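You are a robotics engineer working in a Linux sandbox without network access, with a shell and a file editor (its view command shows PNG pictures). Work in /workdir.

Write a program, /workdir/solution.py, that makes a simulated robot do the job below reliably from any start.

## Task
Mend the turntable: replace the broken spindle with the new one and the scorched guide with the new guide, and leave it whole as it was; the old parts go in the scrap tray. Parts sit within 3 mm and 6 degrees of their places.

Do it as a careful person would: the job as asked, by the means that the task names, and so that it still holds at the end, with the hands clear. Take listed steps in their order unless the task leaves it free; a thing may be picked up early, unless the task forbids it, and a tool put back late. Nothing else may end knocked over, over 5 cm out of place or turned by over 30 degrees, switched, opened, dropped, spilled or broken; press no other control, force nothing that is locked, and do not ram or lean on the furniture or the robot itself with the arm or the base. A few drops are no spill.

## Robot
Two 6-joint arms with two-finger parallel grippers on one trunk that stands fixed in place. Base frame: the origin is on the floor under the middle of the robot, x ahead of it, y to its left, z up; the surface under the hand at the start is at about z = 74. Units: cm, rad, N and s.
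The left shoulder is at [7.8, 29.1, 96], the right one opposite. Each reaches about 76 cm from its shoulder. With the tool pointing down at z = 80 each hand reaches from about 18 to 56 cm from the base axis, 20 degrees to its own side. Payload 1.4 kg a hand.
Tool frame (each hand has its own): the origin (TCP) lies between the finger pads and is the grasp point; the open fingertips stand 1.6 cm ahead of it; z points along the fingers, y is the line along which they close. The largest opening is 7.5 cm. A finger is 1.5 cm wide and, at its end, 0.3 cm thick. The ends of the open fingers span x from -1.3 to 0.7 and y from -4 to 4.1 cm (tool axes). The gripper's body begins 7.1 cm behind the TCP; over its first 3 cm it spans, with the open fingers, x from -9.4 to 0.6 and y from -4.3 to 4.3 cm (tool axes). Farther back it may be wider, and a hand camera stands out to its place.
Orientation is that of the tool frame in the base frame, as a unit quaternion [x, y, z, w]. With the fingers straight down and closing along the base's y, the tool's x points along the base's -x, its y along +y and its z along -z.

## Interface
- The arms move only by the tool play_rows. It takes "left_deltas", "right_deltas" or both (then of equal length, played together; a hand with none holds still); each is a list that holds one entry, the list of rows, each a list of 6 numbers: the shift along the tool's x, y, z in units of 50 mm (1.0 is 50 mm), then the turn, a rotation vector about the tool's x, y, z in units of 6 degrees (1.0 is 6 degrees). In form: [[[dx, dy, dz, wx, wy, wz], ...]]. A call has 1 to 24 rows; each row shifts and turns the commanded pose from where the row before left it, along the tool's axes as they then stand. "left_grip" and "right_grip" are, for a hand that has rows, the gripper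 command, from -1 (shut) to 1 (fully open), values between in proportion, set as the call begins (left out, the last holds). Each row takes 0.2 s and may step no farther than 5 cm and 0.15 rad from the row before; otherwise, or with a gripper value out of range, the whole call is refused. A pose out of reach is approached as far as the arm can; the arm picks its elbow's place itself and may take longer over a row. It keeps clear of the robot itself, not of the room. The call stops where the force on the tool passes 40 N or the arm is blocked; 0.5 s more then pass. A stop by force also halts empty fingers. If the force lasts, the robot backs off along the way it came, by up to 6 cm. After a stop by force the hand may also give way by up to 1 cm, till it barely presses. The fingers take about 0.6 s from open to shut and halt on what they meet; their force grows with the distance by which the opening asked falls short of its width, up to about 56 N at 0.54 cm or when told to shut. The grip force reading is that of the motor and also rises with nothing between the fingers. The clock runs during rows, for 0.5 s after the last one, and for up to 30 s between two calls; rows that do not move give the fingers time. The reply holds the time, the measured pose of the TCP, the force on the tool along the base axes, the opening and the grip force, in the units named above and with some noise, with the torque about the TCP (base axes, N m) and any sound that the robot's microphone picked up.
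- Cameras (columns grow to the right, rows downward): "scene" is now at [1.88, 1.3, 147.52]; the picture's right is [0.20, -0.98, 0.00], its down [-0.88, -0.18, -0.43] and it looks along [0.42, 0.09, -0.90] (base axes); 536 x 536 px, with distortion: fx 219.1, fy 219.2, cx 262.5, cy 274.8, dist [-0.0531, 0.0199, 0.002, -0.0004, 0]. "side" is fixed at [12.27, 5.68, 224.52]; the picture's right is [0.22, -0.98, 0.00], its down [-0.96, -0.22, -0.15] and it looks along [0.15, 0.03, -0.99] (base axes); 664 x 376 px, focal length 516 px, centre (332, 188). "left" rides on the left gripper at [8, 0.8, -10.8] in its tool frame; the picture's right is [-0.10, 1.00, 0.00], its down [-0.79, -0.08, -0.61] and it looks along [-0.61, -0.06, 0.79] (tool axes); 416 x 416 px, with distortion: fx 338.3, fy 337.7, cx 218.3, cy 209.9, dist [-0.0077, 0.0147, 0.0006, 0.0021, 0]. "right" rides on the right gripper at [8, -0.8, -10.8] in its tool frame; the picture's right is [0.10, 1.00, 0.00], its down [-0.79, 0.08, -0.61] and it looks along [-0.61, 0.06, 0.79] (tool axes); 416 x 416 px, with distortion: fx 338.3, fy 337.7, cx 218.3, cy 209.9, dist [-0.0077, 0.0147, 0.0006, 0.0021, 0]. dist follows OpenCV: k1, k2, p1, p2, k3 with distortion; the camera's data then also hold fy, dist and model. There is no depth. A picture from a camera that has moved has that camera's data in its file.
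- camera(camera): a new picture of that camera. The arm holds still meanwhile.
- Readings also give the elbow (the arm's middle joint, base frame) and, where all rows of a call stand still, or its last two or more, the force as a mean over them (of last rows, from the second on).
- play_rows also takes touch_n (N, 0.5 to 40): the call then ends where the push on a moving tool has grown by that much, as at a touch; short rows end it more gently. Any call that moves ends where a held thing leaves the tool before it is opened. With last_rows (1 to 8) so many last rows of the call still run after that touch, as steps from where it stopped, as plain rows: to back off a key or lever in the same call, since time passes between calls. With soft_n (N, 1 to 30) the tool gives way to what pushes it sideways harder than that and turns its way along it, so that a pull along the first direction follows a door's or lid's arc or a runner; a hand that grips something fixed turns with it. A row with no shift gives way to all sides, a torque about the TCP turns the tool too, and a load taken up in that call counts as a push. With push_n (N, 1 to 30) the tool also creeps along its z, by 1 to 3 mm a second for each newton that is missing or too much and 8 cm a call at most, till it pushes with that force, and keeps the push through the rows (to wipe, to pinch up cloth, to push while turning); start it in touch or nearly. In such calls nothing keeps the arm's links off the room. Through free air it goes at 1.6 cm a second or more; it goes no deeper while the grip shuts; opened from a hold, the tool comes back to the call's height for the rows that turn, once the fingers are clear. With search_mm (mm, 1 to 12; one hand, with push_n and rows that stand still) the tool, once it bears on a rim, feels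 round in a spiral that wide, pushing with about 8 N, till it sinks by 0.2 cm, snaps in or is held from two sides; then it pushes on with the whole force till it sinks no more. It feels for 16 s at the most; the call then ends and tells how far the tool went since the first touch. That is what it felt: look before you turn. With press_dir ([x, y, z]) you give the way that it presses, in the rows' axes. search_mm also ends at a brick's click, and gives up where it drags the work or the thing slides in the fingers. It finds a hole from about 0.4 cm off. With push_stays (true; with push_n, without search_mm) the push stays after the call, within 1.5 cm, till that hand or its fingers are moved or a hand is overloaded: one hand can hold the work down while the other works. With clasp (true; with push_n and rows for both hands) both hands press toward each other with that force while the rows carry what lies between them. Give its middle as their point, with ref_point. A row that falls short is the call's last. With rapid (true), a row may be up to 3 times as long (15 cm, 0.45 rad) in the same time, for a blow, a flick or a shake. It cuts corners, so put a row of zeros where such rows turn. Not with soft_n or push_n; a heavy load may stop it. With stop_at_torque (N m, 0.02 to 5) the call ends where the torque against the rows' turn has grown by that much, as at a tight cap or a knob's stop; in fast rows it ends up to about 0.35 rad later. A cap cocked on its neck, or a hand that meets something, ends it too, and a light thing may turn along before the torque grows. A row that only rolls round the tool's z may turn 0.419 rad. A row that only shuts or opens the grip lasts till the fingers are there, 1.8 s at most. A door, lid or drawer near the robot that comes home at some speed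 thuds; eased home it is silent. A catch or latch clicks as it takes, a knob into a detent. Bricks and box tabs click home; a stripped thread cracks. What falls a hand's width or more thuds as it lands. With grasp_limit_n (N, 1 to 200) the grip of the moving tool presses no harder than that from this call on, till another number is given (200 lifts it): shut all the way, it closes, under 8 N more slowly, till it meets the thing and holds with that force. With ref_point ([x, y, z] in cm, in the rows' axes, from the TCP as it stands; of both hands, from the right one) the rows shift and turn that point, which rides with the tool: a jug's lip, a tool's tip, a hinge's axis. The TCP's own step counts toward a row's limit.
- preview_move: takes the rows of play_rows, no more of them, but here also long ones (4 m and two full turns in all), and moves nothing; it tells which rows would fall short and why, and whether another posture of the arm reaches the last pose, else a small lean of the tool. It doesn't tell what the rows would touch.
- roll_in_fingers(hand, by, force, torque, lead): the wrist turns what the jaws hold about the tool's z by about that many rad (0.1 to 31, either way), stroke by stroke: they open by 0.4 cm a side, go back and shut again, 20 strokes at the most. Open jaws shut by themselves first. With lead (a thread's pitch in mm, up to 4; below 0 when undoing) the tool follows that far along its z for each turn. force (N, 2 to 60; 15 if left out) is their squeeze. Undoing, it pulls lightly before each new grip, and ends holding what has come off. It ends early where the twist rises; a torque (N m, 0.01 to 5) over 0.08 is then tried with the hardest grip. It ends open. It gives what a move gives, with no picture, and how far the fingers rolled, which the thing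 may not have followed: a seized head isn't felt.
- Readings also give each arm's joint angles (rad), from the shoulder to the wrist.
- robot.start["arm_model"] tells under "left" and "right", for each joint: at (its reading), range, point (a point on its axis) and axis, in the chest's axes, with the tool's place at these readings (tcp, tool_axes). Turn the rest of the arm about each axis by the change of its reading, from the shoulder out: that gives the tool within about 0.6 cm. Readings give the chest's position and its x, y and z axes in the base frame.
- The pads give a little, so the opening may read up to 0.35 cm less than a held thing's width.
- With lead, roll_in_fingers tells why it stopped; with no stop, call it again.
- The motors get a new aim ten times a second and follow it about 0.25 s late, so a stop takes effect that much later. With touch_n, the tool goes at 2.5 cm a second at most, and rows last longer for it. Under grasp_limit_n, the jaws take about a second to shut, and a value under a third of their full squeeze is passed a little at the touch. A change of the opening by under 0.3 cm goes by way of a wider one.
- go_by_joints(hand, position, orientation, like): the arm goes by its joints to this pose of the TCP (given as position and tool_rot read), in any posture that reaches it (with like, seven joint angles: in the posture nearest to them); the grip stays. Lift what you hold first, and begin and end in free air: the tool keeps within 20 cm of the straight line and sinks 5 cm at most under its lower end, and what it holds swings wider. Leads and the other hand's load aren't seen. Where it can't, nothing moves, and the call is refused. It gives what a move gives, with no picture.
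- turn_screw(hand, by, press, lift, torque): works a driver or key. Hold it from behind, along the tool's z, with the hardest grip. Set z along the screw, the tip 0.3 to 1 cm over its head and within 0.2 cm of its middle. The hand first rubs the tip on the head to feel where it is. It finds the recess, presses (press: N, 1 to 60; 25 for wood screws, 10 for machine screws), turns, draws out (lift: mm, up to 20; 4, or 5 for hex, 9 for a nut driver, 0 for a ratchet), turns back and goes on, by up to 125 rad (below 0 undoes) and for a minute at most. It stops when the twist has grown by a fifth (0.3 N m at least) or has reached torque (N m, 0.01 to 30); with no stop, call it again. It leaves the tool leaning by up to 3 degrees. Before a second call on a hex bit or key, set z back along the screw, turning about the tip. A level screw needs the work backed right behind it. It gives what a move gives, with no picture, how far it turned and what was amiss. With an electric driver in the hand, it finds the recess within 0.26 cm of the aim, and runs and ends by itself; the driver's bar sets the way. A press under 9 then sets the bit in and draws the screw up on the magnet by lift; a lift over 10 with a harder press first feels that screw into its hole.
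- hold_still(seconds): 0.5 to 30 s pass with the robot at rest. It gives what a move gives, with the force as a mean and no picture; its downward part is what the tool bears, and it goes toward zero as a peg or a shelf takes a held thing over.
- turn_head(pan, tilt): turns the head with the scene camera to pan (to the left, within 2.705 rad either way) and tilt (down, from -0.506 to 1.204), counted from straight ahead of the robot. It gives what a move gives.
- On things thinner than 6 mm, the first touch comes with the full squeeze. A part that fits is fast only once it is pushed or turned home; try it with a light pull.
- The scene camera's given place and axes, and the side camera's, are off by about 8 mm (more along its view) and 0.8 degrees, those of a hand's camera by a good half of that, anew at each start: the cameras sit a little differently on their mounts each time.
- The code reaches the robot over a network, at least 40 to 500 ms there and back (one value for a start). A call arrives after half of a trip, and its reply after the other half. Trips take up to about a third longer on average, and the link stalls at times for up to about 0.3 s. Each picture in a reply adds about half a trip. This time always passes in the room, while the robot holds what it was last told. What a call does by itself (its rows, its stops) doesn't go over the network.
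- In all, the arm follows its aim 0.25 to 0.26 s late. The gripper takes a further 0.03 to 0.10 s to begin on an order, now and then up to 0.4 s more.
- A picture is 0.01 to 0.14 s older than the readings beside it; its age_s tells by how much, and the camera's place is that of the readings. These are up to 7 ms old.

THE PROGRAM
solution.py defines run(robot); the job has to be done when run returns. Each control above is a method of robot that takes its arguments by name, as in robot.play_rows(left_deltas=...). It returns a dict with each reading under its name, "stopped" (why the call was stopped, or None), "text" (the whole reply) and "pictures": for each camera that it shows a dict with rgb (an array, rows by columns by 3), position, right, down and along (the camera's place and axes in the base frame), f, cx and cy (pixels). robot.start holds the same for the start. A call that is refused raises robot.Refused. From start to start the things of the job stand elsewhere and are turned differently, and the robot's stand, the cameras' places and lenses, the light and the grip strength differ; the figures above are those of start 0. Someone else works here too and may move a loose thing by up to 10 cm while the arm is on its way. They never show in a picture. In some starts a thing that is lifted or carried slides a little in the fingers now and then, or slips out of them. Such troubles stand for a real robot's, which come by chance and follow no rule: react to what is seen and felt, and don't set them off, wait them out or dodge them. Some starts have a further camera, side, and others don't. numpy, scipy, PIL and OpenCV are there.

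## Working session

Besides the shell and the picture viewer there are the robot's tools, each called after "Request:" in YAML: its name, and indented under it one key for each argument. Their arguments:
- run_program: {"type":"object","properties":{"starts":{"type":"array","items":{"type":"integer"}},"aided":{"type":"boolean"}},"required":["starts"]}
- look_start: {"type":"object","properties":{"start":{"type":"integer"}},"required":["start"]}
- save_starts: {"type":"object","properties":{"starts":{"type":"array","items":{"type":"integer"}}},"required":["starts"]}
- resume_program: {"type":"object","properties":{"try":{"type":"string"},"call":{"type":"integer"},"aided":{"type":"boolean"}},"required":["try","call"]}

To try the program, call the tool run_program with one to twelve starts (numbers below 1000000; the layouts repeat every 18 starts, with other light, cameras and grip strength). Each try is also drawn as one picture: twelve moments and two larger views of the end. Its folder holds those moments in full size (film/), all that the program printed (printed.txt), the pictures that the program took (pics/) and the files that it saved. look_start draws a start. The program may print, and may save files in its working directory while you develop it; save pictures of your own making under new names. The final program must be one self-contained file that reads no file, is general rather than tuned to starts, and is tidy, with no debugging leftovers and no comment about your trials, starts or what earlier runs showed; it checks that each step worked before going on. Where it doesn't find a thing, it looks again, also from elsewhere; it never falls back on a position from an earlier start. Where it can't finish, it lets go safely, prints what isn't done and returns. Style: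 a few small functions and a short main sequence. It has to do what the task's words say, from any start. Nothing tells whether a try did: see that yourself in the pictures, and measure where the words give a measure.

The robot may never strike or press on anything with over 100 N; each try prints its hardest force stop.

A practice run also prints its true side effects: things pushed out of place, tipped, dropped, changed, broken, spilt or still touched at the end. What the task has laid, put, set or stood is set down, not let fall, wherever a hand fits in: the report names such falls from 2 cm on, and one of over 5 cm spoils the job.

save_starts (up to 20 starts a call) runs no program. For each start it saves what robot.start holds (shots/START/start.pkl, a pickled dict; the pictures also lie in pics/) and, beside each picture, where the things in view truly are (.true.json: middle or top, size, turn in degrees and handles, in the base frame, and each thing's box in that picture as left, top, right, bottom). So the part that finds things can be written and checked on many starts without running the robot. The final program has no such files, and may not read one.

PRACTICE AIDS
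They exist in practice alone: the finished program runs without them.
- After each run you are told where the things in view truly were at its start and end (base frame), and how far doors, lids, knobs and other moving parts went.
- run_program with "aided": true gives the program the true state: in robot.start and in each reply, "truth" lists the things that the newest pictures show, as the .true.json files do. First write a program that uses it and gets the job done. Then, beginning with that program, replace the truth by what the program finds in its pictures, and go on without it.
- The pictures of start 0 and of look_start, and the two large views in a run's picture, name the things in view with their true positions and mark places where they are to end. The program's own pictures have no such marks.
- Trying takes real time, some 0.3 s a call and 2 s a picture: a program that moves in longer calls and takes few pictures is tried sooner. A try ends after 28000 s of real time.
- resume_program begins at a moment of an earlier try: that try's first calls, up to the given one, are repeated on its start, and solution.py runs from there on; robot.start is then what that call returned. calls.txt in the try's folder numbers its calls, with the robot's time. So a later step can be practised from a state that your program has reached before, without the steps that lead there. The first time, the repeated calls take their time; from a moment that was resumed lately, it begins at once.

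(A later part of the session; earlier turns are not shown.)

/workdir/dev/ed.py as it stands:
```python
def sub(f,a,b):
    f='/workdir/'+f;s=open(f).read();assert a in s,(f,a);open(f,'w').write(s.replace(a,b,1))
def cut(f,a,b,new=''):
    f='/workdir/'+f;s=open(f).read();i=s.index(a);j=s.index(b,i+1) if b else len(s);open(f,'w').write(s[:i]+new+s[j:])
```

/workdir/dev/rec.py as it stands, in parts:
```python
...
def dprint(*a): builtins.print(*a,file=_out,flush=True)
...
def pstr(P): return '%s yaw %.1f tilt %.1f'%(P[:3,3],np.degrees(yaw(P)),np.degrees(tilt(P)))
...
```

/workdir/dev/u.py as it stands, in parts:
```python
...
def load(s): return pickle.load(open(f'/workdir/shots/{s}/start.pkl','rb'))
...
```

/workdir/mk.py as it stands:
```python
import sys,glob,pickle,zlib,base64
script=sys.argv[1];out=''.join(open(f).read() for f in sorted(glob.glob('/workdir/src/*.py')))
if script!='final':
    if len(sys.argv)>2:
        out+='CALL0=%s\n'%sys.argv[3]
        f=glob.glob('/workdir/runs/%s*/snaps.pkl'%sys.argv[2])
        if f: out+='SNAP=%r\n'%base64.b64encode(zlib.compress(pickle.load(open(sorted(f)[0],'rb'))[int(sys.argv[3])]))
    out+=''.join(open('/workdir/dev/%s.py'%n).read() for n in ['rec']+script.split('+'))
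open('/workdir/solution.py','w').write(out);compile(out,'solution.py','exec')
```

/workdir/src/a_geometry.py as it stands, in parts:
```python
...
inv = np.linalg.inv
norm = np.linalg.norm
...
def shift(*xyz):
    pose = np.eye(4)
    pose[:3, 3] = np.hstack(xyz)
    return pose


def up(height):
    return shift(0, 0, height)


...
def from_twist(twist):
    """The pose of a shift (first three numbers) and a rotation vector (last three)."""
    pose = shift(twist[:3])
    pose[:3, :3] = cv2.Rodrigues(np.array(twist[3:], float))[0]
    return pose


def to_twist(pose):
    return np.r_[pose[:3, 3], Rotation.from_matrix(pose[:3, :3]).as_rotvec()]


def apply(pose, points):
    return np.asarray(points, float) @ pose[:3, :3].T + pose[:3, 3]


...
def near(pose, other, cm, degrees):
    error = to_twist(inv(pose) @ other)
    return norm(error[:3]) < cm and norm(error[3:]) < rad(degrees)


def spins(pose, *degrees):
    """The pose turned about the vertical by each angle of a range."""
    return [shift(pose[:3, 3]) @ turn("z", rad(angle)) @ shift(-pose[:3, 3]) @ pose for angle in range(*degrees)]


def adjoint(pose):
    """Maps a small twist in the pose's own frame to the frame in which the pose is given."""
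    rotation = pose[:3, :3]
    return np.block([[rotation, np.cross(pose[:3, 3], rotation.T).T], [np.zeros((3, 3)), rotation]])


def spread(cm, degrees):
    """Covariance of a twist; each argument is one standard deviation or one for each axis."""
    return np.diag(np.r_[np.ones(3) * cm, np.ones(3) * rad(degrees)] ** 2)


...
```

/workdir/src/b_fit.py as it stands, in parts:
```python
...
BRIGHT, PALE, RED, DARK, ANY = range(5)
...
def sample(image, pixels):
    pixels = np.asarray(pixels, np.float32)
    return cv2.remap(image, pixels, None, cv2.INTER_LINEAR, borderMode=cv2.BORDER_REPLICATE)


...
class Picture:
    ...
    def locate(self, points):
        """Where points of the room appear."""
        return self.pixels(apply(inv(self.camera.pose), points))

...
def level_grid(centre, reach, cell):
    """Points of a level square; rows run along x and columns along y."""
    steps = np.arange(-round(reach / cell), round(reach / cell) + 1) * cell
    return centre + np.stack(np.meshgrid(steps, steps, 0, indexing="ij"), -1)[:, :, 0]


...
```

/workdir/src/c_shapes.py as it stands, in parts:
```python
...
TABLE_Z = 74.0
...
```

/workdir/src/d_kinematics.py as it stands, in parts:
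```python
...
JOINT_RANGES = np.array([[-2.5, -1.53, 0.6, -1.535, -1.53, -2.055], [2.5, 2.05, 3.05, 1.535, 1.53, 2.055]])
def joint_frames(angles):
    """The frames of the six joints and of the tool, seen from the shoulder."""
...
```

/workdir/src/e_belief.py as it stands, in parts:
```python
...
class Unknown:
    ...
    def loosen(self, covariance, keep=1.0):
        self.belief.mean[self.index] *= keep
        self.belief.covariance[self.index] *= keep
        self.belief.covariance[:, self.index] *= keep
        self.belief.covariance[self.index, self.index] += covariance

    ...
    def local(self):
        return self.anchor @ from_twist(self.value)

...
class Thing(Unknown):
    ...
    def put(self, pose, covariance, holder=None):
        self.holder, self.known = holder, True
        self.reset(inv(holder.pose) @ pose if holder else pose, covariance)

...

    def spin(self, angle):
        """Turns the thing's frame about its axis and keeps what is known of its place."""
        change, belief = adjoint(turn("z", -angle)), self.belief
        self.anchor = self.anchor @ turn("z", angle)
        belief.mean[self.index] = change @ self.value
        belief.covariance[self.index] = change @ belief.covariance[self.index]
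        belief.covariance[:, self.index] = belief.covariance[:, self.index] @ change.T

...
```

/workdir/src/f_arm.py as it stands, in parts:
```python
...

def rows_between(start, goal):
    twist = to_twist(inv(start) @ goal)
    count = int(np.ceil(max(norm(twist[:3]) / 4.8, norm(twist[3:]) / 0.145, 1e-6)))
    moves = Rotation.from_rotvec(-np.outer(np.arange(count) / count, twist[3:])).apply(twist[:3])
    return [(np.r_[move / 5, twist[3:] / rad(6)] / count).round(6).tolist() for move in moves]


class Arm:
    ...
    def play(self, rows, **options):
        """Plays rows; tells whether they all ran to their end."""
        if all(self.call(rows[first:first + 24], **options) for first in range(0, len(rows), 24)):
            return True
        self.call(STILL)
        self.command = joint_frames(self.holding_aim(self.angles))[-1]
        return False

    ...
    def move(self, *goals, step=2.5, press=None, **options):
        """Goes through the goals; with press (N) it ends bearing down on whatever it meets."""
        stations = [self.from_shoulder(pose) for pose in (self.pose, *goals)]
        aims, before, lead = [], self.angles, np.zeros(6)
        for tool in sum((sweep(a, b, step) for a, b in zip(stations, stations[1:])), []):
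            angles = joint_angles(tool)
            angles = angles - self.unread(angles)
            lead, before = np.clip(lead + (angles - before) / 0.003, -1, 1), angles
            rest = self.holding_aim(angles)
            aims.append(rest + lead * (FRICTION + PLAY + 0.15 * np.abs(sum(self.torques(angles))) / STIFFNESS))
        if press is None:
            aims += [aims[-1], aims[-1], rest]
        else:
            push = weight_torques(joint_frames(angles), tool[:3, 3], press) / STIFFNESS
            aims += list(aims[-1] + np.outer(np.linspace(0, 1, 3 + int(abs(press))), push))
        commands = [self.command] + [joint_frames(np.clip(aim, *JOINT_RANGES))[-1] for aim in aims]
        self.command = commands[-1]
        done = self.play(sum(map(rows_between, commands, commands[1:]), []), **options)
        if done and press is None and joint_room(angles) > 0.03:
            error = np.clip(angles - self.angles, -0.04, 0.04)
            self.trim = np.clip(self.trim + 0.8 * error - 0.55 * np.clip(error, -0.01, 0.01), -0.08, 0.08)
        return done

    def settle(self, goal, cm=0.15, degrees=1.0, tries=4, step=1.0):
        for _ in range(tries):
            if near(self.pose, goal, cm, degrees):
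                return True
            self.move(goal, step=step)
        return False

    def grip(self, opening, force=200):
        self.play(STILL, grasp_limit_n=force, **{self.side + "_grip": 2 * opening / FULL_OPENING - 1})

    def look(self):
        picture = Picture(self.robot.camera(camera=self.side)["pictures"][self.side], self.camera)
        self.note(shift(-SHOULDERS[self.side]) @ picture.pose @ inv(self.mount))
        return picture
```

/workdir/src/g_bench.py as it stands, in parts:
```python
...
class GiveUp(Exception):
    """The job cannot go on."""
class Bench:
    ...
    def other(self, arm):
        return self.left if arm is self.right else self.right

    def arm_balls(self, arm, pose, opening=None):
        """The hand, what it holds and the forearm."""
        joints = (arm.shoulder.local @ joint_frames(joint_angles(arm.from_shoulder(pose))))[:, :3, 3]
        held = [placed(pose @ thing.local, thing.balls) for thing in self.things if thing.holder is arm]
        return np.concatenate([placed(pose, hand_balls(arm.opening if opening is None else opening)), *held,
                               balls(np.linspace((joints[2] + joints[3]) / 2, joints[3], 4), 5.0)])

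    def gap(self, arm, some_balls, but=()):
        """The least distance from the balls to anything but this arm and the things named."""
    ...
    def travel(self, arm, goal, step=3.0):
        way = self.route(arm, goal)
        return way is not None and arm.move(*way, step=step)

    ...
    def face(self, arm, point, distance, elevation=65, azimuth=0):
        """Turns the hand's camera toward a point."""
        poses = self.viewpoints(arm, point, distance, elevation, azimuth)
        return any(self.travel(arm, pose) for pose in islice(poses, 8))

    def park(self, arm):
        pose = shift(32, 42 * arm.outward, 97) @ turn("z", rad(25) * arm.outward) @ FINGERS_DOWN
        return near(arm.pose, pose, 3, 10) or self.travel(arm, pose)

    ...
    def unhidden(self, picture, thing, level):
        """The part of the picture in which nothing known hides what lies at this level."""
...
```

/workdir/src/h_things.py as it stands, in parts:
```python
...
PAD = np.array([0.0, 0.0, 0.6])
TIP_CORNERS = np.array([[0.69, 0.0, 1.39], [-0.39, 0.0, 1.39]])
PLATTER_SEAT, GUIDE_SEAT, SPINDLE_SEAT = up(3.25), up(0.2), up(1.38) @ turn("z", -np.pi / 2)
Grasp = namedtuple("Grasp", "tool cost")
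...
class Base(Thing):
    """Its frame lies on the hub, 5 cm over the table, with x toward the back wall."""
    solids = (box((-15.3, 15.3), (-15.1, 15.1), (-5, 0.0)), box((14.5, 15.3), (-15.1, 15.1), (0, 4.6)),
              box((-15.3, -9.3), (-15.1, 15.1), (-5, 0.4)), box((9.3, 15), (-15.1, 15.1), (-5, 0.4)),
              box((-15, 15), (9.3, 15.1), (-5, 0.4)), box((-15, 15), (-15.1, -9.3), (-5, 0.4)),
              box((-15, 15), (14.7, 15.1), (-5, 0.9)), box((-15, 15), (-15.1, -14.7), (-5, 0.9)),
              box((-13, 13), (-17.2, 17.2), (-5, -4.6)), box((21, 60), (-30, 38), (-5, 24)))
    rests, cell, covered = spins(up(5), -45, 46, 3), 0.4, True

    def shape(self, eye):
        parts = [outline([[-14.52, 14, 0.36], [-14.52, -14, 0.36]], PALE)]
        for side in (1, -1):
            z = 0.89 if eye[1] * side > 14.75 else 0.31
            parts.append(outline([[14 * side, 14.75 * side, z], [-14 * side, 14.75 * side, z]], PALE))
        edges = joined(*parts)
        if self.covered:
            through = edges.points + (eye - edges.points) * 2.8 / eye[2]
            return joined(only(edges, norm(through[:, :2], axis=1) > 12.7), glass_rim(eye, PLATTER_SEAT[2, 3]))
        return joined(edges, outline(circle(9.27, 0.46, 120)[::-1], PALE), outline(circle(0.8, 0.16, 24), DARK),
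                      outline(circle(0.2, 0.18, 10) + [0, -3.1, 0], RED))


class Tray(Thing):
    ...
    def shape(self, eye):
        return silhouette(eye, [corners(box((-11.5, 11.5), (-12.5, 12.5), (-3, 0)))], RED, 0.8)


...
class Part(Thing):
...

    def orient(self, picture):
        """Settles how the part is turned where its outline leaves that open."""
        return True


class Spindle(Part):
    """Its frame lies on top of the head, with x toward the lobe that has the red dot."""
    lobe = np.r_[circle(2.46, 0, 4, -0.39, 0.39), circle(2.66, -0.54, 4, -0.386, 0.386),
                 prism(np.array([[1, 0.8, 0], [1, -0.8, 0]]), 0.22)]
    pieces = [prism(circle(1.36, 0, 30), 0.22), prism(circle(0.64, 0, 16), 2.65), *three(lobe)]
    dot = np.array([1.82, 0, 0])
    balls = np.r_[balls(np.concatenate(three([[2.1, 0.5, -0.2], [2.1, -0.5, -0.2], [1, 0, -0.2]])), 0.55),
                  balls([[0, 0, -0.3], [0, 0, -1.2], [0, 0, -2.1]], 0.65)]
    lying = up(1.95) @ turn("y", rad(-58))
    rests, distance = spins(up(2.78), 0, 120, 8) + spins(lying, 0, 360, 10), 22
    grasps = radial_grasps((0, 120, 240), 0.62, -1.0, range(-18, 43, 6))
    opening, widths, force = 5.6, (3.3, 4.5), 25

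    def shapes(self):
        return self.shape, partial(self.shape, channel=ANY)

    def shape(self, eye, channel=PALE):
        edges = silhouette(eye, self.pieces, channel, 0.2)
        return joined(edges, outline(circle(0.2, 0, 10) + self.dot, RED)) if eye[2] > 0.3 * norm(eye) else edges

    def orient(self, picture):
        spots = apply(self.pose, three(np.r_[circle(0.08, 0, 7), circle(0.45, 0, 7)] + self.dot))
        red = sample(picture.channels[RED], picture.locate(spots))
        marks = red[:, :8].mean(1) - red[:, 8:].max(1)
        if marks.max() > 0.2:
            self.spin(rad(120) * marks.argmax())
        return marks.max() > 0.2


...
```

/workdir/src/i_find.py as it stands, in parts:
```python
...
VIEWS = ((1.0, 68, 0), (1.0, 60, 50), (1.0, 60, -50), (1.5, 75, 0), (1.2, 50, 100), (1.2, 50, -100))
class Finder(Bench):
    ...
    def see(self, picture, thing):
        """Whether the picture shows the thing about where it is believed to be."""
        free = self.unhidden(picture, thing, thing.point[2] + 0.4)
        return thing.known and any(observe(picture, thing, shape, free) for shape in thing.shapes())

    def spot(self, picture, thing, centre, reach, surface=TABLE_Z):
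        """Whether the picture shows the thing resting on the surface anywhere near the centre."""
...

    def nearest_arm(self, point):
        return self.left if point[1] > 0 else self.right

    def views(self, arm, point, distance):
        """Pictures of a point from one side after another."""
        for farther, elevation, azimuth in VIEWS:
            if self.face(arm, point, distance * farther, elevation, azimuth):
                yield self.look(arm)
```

```bash
cd /workdir/dev; python - <<'E'
from ed import *
sub('src/h_things.py','up(3.25)','up(3.27)')
sub('src/h_things.py','rests, cell, covered = spins(up(5), -45, 46, 3), 0.4, True','rests, cell, distance, covered = spins(up(5), -45, 46, 3), 0.4, 46, True')
sub('src/f_arm.py','def rows_between(start, goal):','def rows_between(start, goal, pace=1.0):')
sub('src/f_arm.py','/ 0.145, 1e-6)))','/ 0.145, 1e-6) / pace))')
cut('src/f_arm.py','        commands = [self.command]','        if done and','''        commands = [joint_frames(np.clip(aim, *JOINT_RANGES))[-1] for aim in aims]
        rows = sum(map(rows_between, commands, commands[1:]), rows_between(self.command, commands[0], 0.2))
        self.command = commands[-1]
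        done = self.play(rows, **options)
''')
cut('src/i_find.py','        doubt = ','        for shape in','''        doubt = spread([1.5, 1.5, 0.05], [0.1, 0.1, 4])
        if thing in self.parts:
            doubt = spread([0.6, 0.6, 0.15], [1.5, 1.5, 5]) if surface == TABLE_Z else spread(0.6, 5)
''')
cut('src/i_find.py','    def nearest_arm',None,'''    def views(self, arm, point, distance):
        """Pictures of a point from one side after another."""
        for farther, elevation, azimuth in VIEWS:
            if self.face(arm, point, distance * farther, elevation, azimuth):
                yield self.look(arm)

    def identify(self, picture, thing, centre):
        """Whether the picture shows the thing, where it was or else on the table, the base or the tray."""
        surfaces = [TABLE_Z] + [TABLE_Z + 5.1, TABLE_Z + 0.8] * (thing.known and thing in self.parts)
        found = self.see(picture, thing) or any(self.spot(picture, thing, centre, 18, z) for z in surfaces)
        return found and thing.orient(picture)

    def find(self, thing, point=None, arm=None, patience=len(SEARCH)):
        """Looks for a thing round the point or where it was last, then farther off."""
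        point = thing.point if point is None else point
        for count, (x, y) in enumerate(SEARCH[:patience]):
            place = point + [x, y, 0]
            looker = arm or (self.left if place[1] > self.base.point[1] + 3 else self.right)
            self.park(self.other(looker))
            distance = thing.distance + 12 * (count > 0 or not thing.known) * (thing.distance < 35)
            if any(self.identify(picture, thing, place) for picture in islice(self.views(looker, place, distance), 2 if count else 6)):
                return True
            arm = None
        return False

    def require(self, thing, *where):
        if not self.find(thing, *where):
            raise GiveUp(f"the {thing.name} is not to be seen")

    def calibrate(self, arm):
        """Views of the base from several sides show how far the arm's readings are off."""
        self.park(self.other(arm))
        shown = filter(lambda picture: self.see(picture, self.base), self.views(arm, self.base.point, 40))
        if len(list(islice(shown, 3))) < 2:
            raise GiveUp(f"the {arm.side} camera does not show the base")

    def survey(self):
        """Finds the base, the tray and the block."""
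        for arm in (self.left, self.right):
            self.look(arm)
        self.require(self.base, np.array([40, 0, TABLE_Z + 5]), self.left)
        self.platter.put(self.base.pose @ PLATTER_SEAT, spread(0.3, 1))
        self.calibrate(self.right)
        self.require(self.tray, apply(self.base.pose, [0, -30, -3]))
        self.find(self.block, apply(self.base.pose, [-12, -26, -3]), patience=1)
        self.calibrate(self.left)
        self.base.covered = False
        for part, seat in ((self.platter, PLATTER_SEAT), (self.old_guide, GUIDE_SEAT), (self.old_spindle, SPINDLE_SEAT)):
            part.put(self.base.pose @ seat, spread([0.3, 0.3, 0.05], [0.3, 0.3, 2]))

    def free_places(self, arm, radius):
        """After each of several looks beside the base: the places with that much bare table round them."""
        middle = apply(self.base.pose, [0, 48 * arm.outward, -5])
        grid = level_grid(middle, 36, 1.0)
        bare, wood = np.zeros(grid.shape[:2], np.uint8), None
        for x, y in ((0, 0), (-8, 12), (10, 12), (16, -4), (-10, -4), (2, 20)):
            if self.face(arm, middle + [x, y * arm.outward, 0], 48, 60):
                picture = self.look(arm)
                pixels = picture.locate(grid)
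                seen = sample(self.unhidden(picture, None, TABLE_Z), pixels) > 0.99
                red, green, blue = cv2.split(np.log(sample(picture.channels[ANY], pixels) + 0.05))
                tint = np.dstack([red - blue, red - green, green / 3])
                wood = np.median(tint[seen & (norm(grid - middle, axis=2) < 15)], 0) if wood is None else wood
                bare[seen & (norm(tint - wood, axis=2) < 0.2)] = 1
                yield grid[cv2.distanceTransform(np.pad(bare, 1), cv2.DIST_L2, 5)[1:-1, 1:-1] > radius]
''')
sub('src/i_find.py','VIEWS = ','SEARCH = ((0, 0), (0, -16), (0, 16), (14, 0), (-10, 0), (10, -30), (10, 30))\nVIEWS = ')
sub('src/i_find.py','''        free = self.unhidden(picture, thing, thing.point[2] + 0.4)
        return thing.known''','''        covered = thing is self.base and self.base.covered
        free = picture.free if covered else self.unhidden(picture, thing, thing.point[2] + 0.4)
        return thing.known''')
cut('src/h_things.py','''
    def orient(self, picture):
        """Settles''','\n\nclass Spindle')
sub('src/e_belief.py','    def spin(','''    def orient(self, picture):
        """Settles how the thing is turned where its outline leaves that open."""
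        return True

    def spin(''')
E
cat > /workdir/src/j_handle.py <<'E'


# ---------------------------------------------------------------- picking and placing

Plan = namedtuple("Plan", "arm tool goal")


class Retry(Exception):
    """A step did not work and is to be begun again."""


def need(condition, trouble):
    if not condition:
        raise Retry(trouble)


class Handler(Finder):
    """Carries parts from where they are to where they belong."""

    def fits(self, arm, part, pose):
        """Whether the open hand has room at this pose; toward the fingertips it needs less."""
        hand = self.arm_balls(arm, pose, part.opening)
        hand[:, 3] += np.minimum(0.1 * norm(hand[:, :3] - pose[:3, 3], axis=1), 1.3) - 0.35
        return self.gap(arm, hand, [part]) > 0

    def plan(self, part, goals, arms):
        """The arm, grasp and goal that leave the joints the most room, or None."""
        options = []
        for arm, grasp in product(arms, part.grasps):
            room = min(arm.room(part.pose @ grasp.tool), 0.5)
            if room > 0.08 and self.fits(arm, part, part.pose @ grasp.tool):
                rooms = [min(room, arm.room(goal @ grasp.tool)) for goal in goals]
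                options += [(least - grasp.cost - 0.02 * norm(to_twist(inv(part.pose) @ goal)[3:]), Plan(arm, grasp.tool, goal))
                            for least, goal in zip(rooms, goals) if least > 0.08]
        plans = (plan for _, plan in sorted(options, key=lambda option: -option[0]))
        return next((plan for plan in plans if self.fits(plan.arm, part, plan.goal @ plan.tool)), None)

    def pick(self, arm, part, tool):
        arm.grip(part.opening)
        need(self.travel(arm, part.pose @ tool @ up(-4.5)), "no way to it")
        for back in (1.8, 0):
            need(part is self.platter or self.see(self.look(arm), part), "it has moved")
            arm.settle(part.pose @ tool @ up(-back), 0.2, tries=3, step=0.6)
        need(near(arm.pose, part.pose @ tool, 0.6, 3), "the hand is blocked")
        arm.grip(0, part.force)
        start = arm.pose
        caught = from_twist(to_twist(inv(start) @ part.pose @ tool) * [1, 0, 1, 0, 1, 0])
        part.put(start @ caught @ inv(tool), self.in_fingers(tool, [0.25, 0.1, 0.25], 3), arm)
        self.check_hold(arm, part)
        arm.load = (part.local[:3, 3] - 1.5 * part.local[:3, 2], part.weight)
        arm.move(start, up(3.2) @ start, step=0.4)
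        self.check_hold(arm, part)

    @staticmethod
    def in_fingers(tool, cm, degrees):
        """Doubt about a part's pose, given along and about the axes of the tool that holds it."""
        slopes = adjoint(tool @ shift(PAD))
        return slopes @ spread(cm, degrees) @ slopes.T

    def check_hold(self, arm, part):
        need(part.widths[0] < arm.opening < part.widths[1], "it is not between the fingers")

    def see_held(self, picture, part):
        """Sees how a part sits in the fingers, allowing for a slide if it is not where it was."""
        for cm, degrees in ((0.03, 0.3), ([0.3, 0.1, 0.3], [3, 6, 3]), ([0.6, 0.2, 0.6], [8, 18, 8])):
            part.loosen(self.in_fingers(inv(part.local), cm, degrees))
            if self.see(picture, part):
                return True
        return False

    def carry(self, arm, part, pose):
        arrived = self.travel(arm, pose @ inv(part.local), 1.5 if part.weight else 2.0)
        self.check_hold(arm, part)
        need(arrived, "no way to carry it")

    def align(self, arm, part, seat, height, looker):
        """Holds the part over its seat on the base until the pictures show it there."""
        for _ in range(6):
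            picture = self.look(looker)
            self.see(picture, self.base)
            self.see_held(picture, part)
            goal = up(height) @ self.base.pose @ seat
            if near(part.pose, goal, 0.25, 1.2) and norm((part.point - goal[:3, 3])[:2]) < 0.1:
                break
            arm.move(goal @ inv(part.local), step=0.4)
            self.check_hold(arm, part)

    def release(self, arm, part):
        """Lets the support take the part over, opens the fingers and draws them away."""
        pose = arm.pose
        part.put(part.pose, spread(0.4, 3))
        if arm.load[1]:
            arm.load = (np.zeros(3), 0.0)
            arm.move(pose, press=0)
        arm.grip(part.opening)
        arm.move(pose @ up(-2), up(3) @ pose @ up(-3), step=0.6)
E
cat > y6.py <<'E'
def tr(r,a,*n): a.look();[dprint('    TRUE',t['name'],t['centre'],'yaw',t['yaw'],'tilt',t['tilt'],t['foot_top_z']) for t in r.last['truth'] if t['name'] in n]
def main(r):
    b=Handler(r);L,R=b.left,b.right;P=b.platter
    b.survey();b.require(b.new_guide,apply(b.base.pose,[0,30,-4]))
    for places in b.free_places(L,14):
        dprint(len(places),places.mean(0) if len(places) else '')
        if len(places)>10: break
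    c=places[norm(places-[38,45,74],axis=1).argmin()]
    b.require(P,None,L)
    plan=b.plan(P,spins(shift(c)@P.rests[0],0,360,10),[L]);dprint(pstr(plan.goal),pstr(P.pose@plan.tool))
    b.face(R,b.base.point+[0,0,3],40,62,0)
    b.pick(L,P,plan.tool);tr(r,L)
    p=b.look(R);b.see(p,b.base);dprint(pstr(P.pose));b.see_held(p,P);dprint(to_twist(P.local@plan.tool)*[1,1,1,57,57,57]);tr(r,R,'scorched guide')
    b.carry(L,P,up(2.5)@plan.goal);tr(r,L,P.name)
    L.move(plan.goal@inv(P.local),step=.3,press=1);tr(r,L,P.name)
    b.release(L,P);tr(r,L,P.name)
    b.require(P,None,L)
    b.face(L,P.point,24,75);b.look(L)
E
cd ..; python mk.py y6
```

```text
(no output)
```

Request:
run_program:
  starts: [18,4]
  aided: true

```text
start 18: the program crashed; ended at 94 s after 42 calls; force stops 0; side effects: tt platter is still touched; picture: runs/024_start18/film.png
truly, at the start (base frame, cm): new guide middle [32.1, 41.1, 74.7], turned -68.0 degrees; glass platter middle [38.0, 8.0, 81.1], turned -90.0 degrees; new spindle middle [25.0, -9.6, 75.4], turned 23.0 degrees; scrap top [44.5, -24.0, 74.4], turned -90.0 degrees; drilled block middle [26.5, -17.0, 74.8], turned -90.0 degrees; first new guide wheel middle [35.2, 33.7, 74.7], turned to 0.0 degrees (shut 0.0, open 360.0); scrap tray middle [44.5, -24.0, 75.5], turned -90.0 degrees
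truly, at the end (base frame, cm): new guide middle [32.1, 41.1, 74.7], turned -68.0 degrees; glass platter middle [38.4, 8.6, 81.9], turned -87.0 degrees; new spindle middle [25.0, -9.6, 75.4], turned 23.0 degrees; scorched guide middle [38.0, 8.1, 79.6], turned -40.0 degrees; scrap top [44.5, -24.0, 74.4], turned -90.0 degrees; third new guide wheel middle [24.2, 42.1, 74.7], turned to -0.0 degrees (shut 0.0, open 360.0); drilled block middle [26.5, -17.0, 74.8], turned -90.0 degrees; leaflet middle [70.8, 14.5, 87.3], turned -103.0 degrees; scrap tray middle [44.5, -24.0, 75.5], turned -90.0 degrees
truly, parts that move: first new guide wheel turns from 0 (shut) to 360 (open) degrees: 0 at the start, 0 to 0 on the way, 0 at the end; second new guide wheel turns from 0 (shut) to 360 (open) degrees: -0 at the start, -0 to -0 on the way, -0 at the end; third new guide wheel turns from 0 (shut) to 360 (open) degrees: -0 at the start, -0 to -0 on the way, -0 at the end
Traceback (most recent call last):
  File "solution.py", line 1247, in run
    try: main(r)
         ~~~~^^^
  File "solution.py", line 1278, in main
    b.pick(L,P,plan.tool);tr(r,L)
    ~~~~~~^^^^^^^^^^^^^^^
  File "solution.py", line 1144, in pick
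    self.check_hold(arm, part)
    ~~~~~~~~~~~~~~~^^^^^^^^^^^
  File "solution.py", line 1156, in check_hold
    need(part.widths[0] < arm.opening < part.widths[1], "it is not between the fingers")
    ~~~~^^^^^^^^^^^^^^^^^^^^^^^^^^^^^^^^^^^^^^^^^^^^^^^^^^^^^^^^^^^^^^^^^^^^^^^^^^^^^^^^
  File "solution.py", line 1109, in need
    raise Retry(trouble)
<run_path>.Retry: it is not between the fingers

start 4: the program crashed; ended at 91 s after 45 calls; force stops 0; side effects: tt platter is still touched; picture: runs/024_start4/film.png
truly, at the start (base frame, cm): new guide middle [52.1, 22.5, 74.7], turned -71.0 degrees; glass platter middle [48.0, -7.0, 81.1], turned -90.0 degrees; new spindle middle [31.6, -26.2, 75.4], turned -121.0 degrees; scrap top [54.5, -39.0, 74.4], turned -90.0 degrees; drilled block middle [36.5, -32.0, 74.8], turned -90.0 degrees; third new guide wheel middle [44.2, 24.1, 74.7], turned to -0.0 degrees (shut 0.0, open 360.0); scrap tray middle [54.5, -39.0, 75.5], turned -90.0 degrees; first new guide wheel middle [54.6, 14.9, 74.7], turned to -0.0 degrees (shut 0.0, open 360.0)
truly, at the end (base frame, cm): new guide middle [52.1, 22.5, 74.7], turned -71.0 degrees; glass platter middle [47.4, -6.6, 84.1], turned -88.0 degrees; new spindle middle [31.6, -26.2, 75.4], turned -121.0 degrees; scorched guide middle [47.9, -7.0, 79.2], turned -39.0 degrees; scrap top [54.5, -39.0, 74.4], turned -90.0 degrees; third scorched guide wheel middle [40.4, -9.8, 79.2], turned to -1.0 degrees (shut 0.0, open 360.0); first new guide wheel middle [54.6, 14.9, 74.7], turned to -0.0 degrees (shut 0.0, open 360.0); first scorched guide wheel middle [54.0, -12.0, 79.2], turned to -1.6 degrees (shut 0.0, open 360.0); second new guide wheel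 middle [57.4, 28.5, 74.7], turned to -0.0 degrees (shut 0.0, open 360.0); drilled block middle [36.5, -32.0, 74.8], turned -90.0 degrees; scrap tray middle [54.5, -39.0, 75.5], turned -90.0 degrees; leaflet middle [81.6, 0.1, 87.3], turned -84.0 degrees
truly, parts that move: third new guide wheel turns from 0 (shut) to 360 (open) degrees: -0 at the start, -0 to -0 on the way, -0 at the end; first new guide wheel turns from 0 (shut) to 360 (open) degrees: -0 at the start, -0 to -0 on the way, -0 at the end; second new guide wheel turns from 0 (shut) to 360 (open) degrees: -0 at the start, -0 to -0 on the way, -0 at the end; third scorched guide wheel turns from 0 (shut) to 360 (open) degrees: -1 at the start, -1 to -1 on the way, -1 at the end; first scorched guide wheel turns from 0 (shut) to 360 (open) degrees: -1.6 at the start, -1.6 to -1.6 on the way, -1.6 at the end
Traceback (most recent call last):
  File "solution.py", line 1247, in run
    try: main(r)
         ~~~~^^^
  File "solution.py", line 1280, in main
    b.carry(L,P,up(2.5)@plan.goal);tr(r,L,P.name)
    ~~~~~~~^^^^^^^^^^^^^^^^^^^^^^^
  File "solution.py", line 1169, in carry
    need(arrived, "no way to carry it")
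    ~~~~^^^^^^^^^^^^^^^^^^^^^^^^^^^^^^^
  File "solution.py", line 1109, in need
    raise Retry(trouble)
<run_path>.Retry: no way to carry it
```

```bash
cd /workdir; ls; ls src dev; wc -l src/*; cat mk.py; cat dev/rec.py; cat dev/y6.py
```

```text
dev
mk.py
pics
runs
shots
solution.py
src
start0
v
dev:
aik.py
an1.py
an2.py
an3.py
ba1.pkl
ba1.py
ba2.pkl
ba2.py
ba3.py
ba4.py
ba5.py
bb.pkl
bb.py
bc.py
ed.py
fing.py
kin.py
ov.py
pl1.py
rec.py
rp.py
sh.py
sp0.py
sp1.py
t.py
u.py
views.pkl
x1.py
x2.py
x3.py
x4.py
x_base.py
y0.py
y1.py
y2.py
y3.py
y4.py
y5.py
y6.py

src:
0_head.py
a_geometry.py
b_fit.py
c_shapes.py
d_kinematics.py
e_belief.py
f_arm.py
g_bench.py
h_things.py
i_find.py
j_handle.py
    9 src/0_head.py
   87 src/a_geometry.py
  220 src/b_fit.py
   86 src/c_shapes.py
   54 src/d_kinematics.py
  104 src/e_belief.py
  150 src/f_arm.py
  124 src/g_bench.py
  150 src/h_things.py
  111 src/i_find.py
   96 src/j_handle.py
 1191 total
import sys,glob,pickle,zlib,base64
script=sys.argv[1];out=''.join(open(f).read() for f in sorted(glob.glob('/workdir/src/*.py')))
if script!='final':
    if len(sys.argv)>2:
        out+='CALL0=%s\n'%sys.argv[3]
        f=glob.glob('/workdir/runs/%s*/snaps.pkl'%sys.argv[2])
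        if f: out+='SNAP=%r\n'%base64.b64encode(zlib.compress(pickle.load(open(sorted(f)[0],'rb'))[int(sys.argv[3])]))
    out+=''.join(open('/workdir/dev/%s.py'%n).read() for n in ['rec']+script.split('+'))
open('/workdir/solution.py','w').write(out);compile(out,'solution.py','exec')

import pickle, time
np.set_printoptions(precision=2, suppress=True, linewidth=190)
import builtins
_out=open('dbg.txt','w')
def dprint(*a): builtins.print(*a,file=_out,flush=True)
def print(*a): builtins.print(*a);dprint('>>',*a)
SNAP=globals().get('SNAP')
BENCH=[]
def plain(v): return isinstance(v,(np.ndarray,float,int,bool,str,np.generic,type(None))) or type(v) in (tuple,list) and all(map(plain,v))
def objects(b):
    O={'bench':b,'belief':b.belief}
    for a in (b.left,b.right):
        O[a.side]=a
        for k,v in vars(a).items():
            if isinstance(v,Unknown): O[a.side+k]=v
    for t in b.things: O[t.name]=t
    return O
def snapshot(b):
    return pickle.dumps({n:{k:(('arm',v.side) if isinstance(v,Arm) else v) for k,v in vars(o).items() if (plain(v) or isinstance(v,Arm)) and k not in ('balls','solids','rests')} for n,o in objects(b).items()})
def restore(b):
    if not SNAP: return False
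    import base64,zlib
    D=pickle.loads(zlib.decompress(base64.b64decode(SNAP)))
    for n,o in objects(b).items():
        for k,v in D.get(n,{}).items():
            if n=='belief':
                cur=getattr(o,k);cur[tuple(slice(0,m) for m in v.shape)]=v
            else: setattr(o,k,getattr(b,v[1]) if type(v) is tuple and len(v)==2 and isinstance(v[0],str) and v[0]=='arm' else v)
    return True
_binit=Bench.__init__
def binit(self,r): _binit(self,r);BENCH.append(self)
Bench.__init__=binit
class Rec:
    def __init__(s,r):
        s._r=r;s.start=dict(r.start);s.log=[('start',{},s.start)];s.Refused=r.Refused;s.last=r.start;s.truth={};s.note(r.start);s.snaps={};s.n0=globals().get('CALL0',0)
        if s.start['t']>1:
            if not SNAP:
                for h in ('left','right'): s.start.update(r.go_by_joints(hand=h,position=s.start[h+'_position'],orientation=s.start[h+'_tool_rot']));s.n0+=1
            s.start['pictures']={h:r.camera(camera=h)['pictures'][h] for h in ('left','right')};s.n0+=2
        s.log+=[('none',{},{})]*s.n0
    def note(s,o): s.truth.update({t['name']:t for t in o.get('truth',[])})
    def snap(s):
        if BENCH: s.snaps[len(s.log)-1]=snapshot(BENCH[0])
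    def __getattr__(s,n):
        def f(**k):
            o=getattr(s._r,n)(**k);s.log.append((n,k,o));s.last=o;s.note(o);return o
        return f
    def save(s):
        s.snap();pickle.dump(s.log,open('log.pkl','wb'));pickle.dump(s.snaps,open('snaps.pkl','wb'))
    def tr(s,*names):
        for t in s.last.get('truth',[]):
            if t['name'] in names: dprint('    TRUE',t['name'],t['centre'],'yaw',t['yaw'],'tilt',t['tilt'],t['foot_top_z'])
def run(robot):
    r=Rec(robot)
    try: main(r)
    finally: r.save()
DBG={'n':0,'obs':[]}
def pstr(P): return '%s yaw %.1f tilt %.1f'%(P[:3,3],np.degrees(yaw(P)),np.degrees(tilt(P)))
_measure,_observe,_look,_move=measure,observe,Arm.look,Arm.move
def measure(*a):
    out=_measure(*a);DBG['m']=out;return out
def observe(picture,thing,shape,free):
    ok=_observe(picture,thing,shape,free);fit,(sl,prior,ch,post)=DBG['m'];E=shape(inv(fit.pose)[:3,3]);usual=shape==getattr(thing,'shape',shape)
    DBG['obs'].append(dict(n=picture.n,name=thing.name,ok=ok,fit=fit.pose,share=fit.share,cam=picture.camera.pose,pose=thing.pose,prior=prior,change=ch,pts=E.points,free=np.packbits(free>.5),usual=usual))
    tr={t['name']:t for t in picture.truth}.get(thing.name)
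    if thing.name!='fingers': dprint('   pic',picture.n,picture.camera.holder.side[0],thing.name,('OK' if ok else 'NO')+'*'*(not usual),'%.2f/%d chi %.0f'%(fit.share,fit.count,ch@inv(prior)@ch),pstr(thing.pose),'TRUE %s %s %s'%(tr['centre'],tr['yaw'],tr['tilt']) if tr else '')
    return ok
def look_(self):
    p=_look(self);p.n=len(self.robot.log)-1;p.truth=self.robot.last.get('truth',[]);self.robot.last['cam']=self.camera.pose;self.robot.last['mount']=self.camera.local;self.robot.last['opening']=self.opening;self.robot.log[0][2]['obs']=DBG['obs'];return p
def move_(self,*g,**k):
    self.robot.snap();ok=_move(self,*g,**k);e=to_twist(self.pose@inv(g[-1]));o=self.robot.last
    dprint('#%d t%.0f'%(len(self.robot.log)-1,o['t']),self.side[0],'to',g[-1][:3,3].round(1),'err',self.pose[:3,3]-g[-1][:3,3],np.degrees(e[3:]).round(1),'trim %.0f'%(abs(self.trim).max()*1e3),'Fz',o[self.side+'_contact_force'][2],'w',self.opening,k.get('press',''),'' if ok else 'STOP %s'%self.robot.log[-2][2].get('stopped'),o.get('heard') or '')
    return ok
Arm.look,Arm.move=look_,move_
def tr(r,a,*n): a.look();[dprint('    TRUE',t['name'],t['centre'],'yaw',t['yaw'],'tilt',t['tilt'],t['foot_top_z']) for t in r.last['truth'] if t['name'] in n]
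def main(r):
    b=Handler(r);L,R=b.left,b.right;P=b.platter
    b.survey();b.require(b.new_guide,apply(b.base.pose,[0,30,-4]))
    for places in b.free_places(L,14):
        dprint(len(places),places.mean(0) if len(places) else '')
        if len(places)>10: break
    c=places[norm(places-[38,45,74],axis=1).argmin()]
    b.require(P,None,L)
    plan=b.plan(P,spins(shift(c)@P.rests[0],0,360,10),[L]);dprint(pstr(plan.goal),pstr(P.pose@plan.tool))
    b.face(R,b.base.point+[0,0,3],40,62,0)
    b.pick(L,P,plan.tool);tr(r,L)
    p=b.look(R);b.see(p,b.base);dprint(pstr(P.pose));b.see_held(p,P);dprint(to_twist(P.local@plan.tool)*[1,1,1,57,57,57]);tr(r,R,'scorched guide')
    b.carry(L,P,up(2.5)@plan.goal);tr(r,L,P.name)
    L.move(plan.goal@inv(P.local),step=.3,press=1);tr(r,L,P.name)
    b.release(L,P);tr(r,L,P.name)
    b.require(P,None,L)
    b.face(L,P.point,24,75);b.look(L)
```

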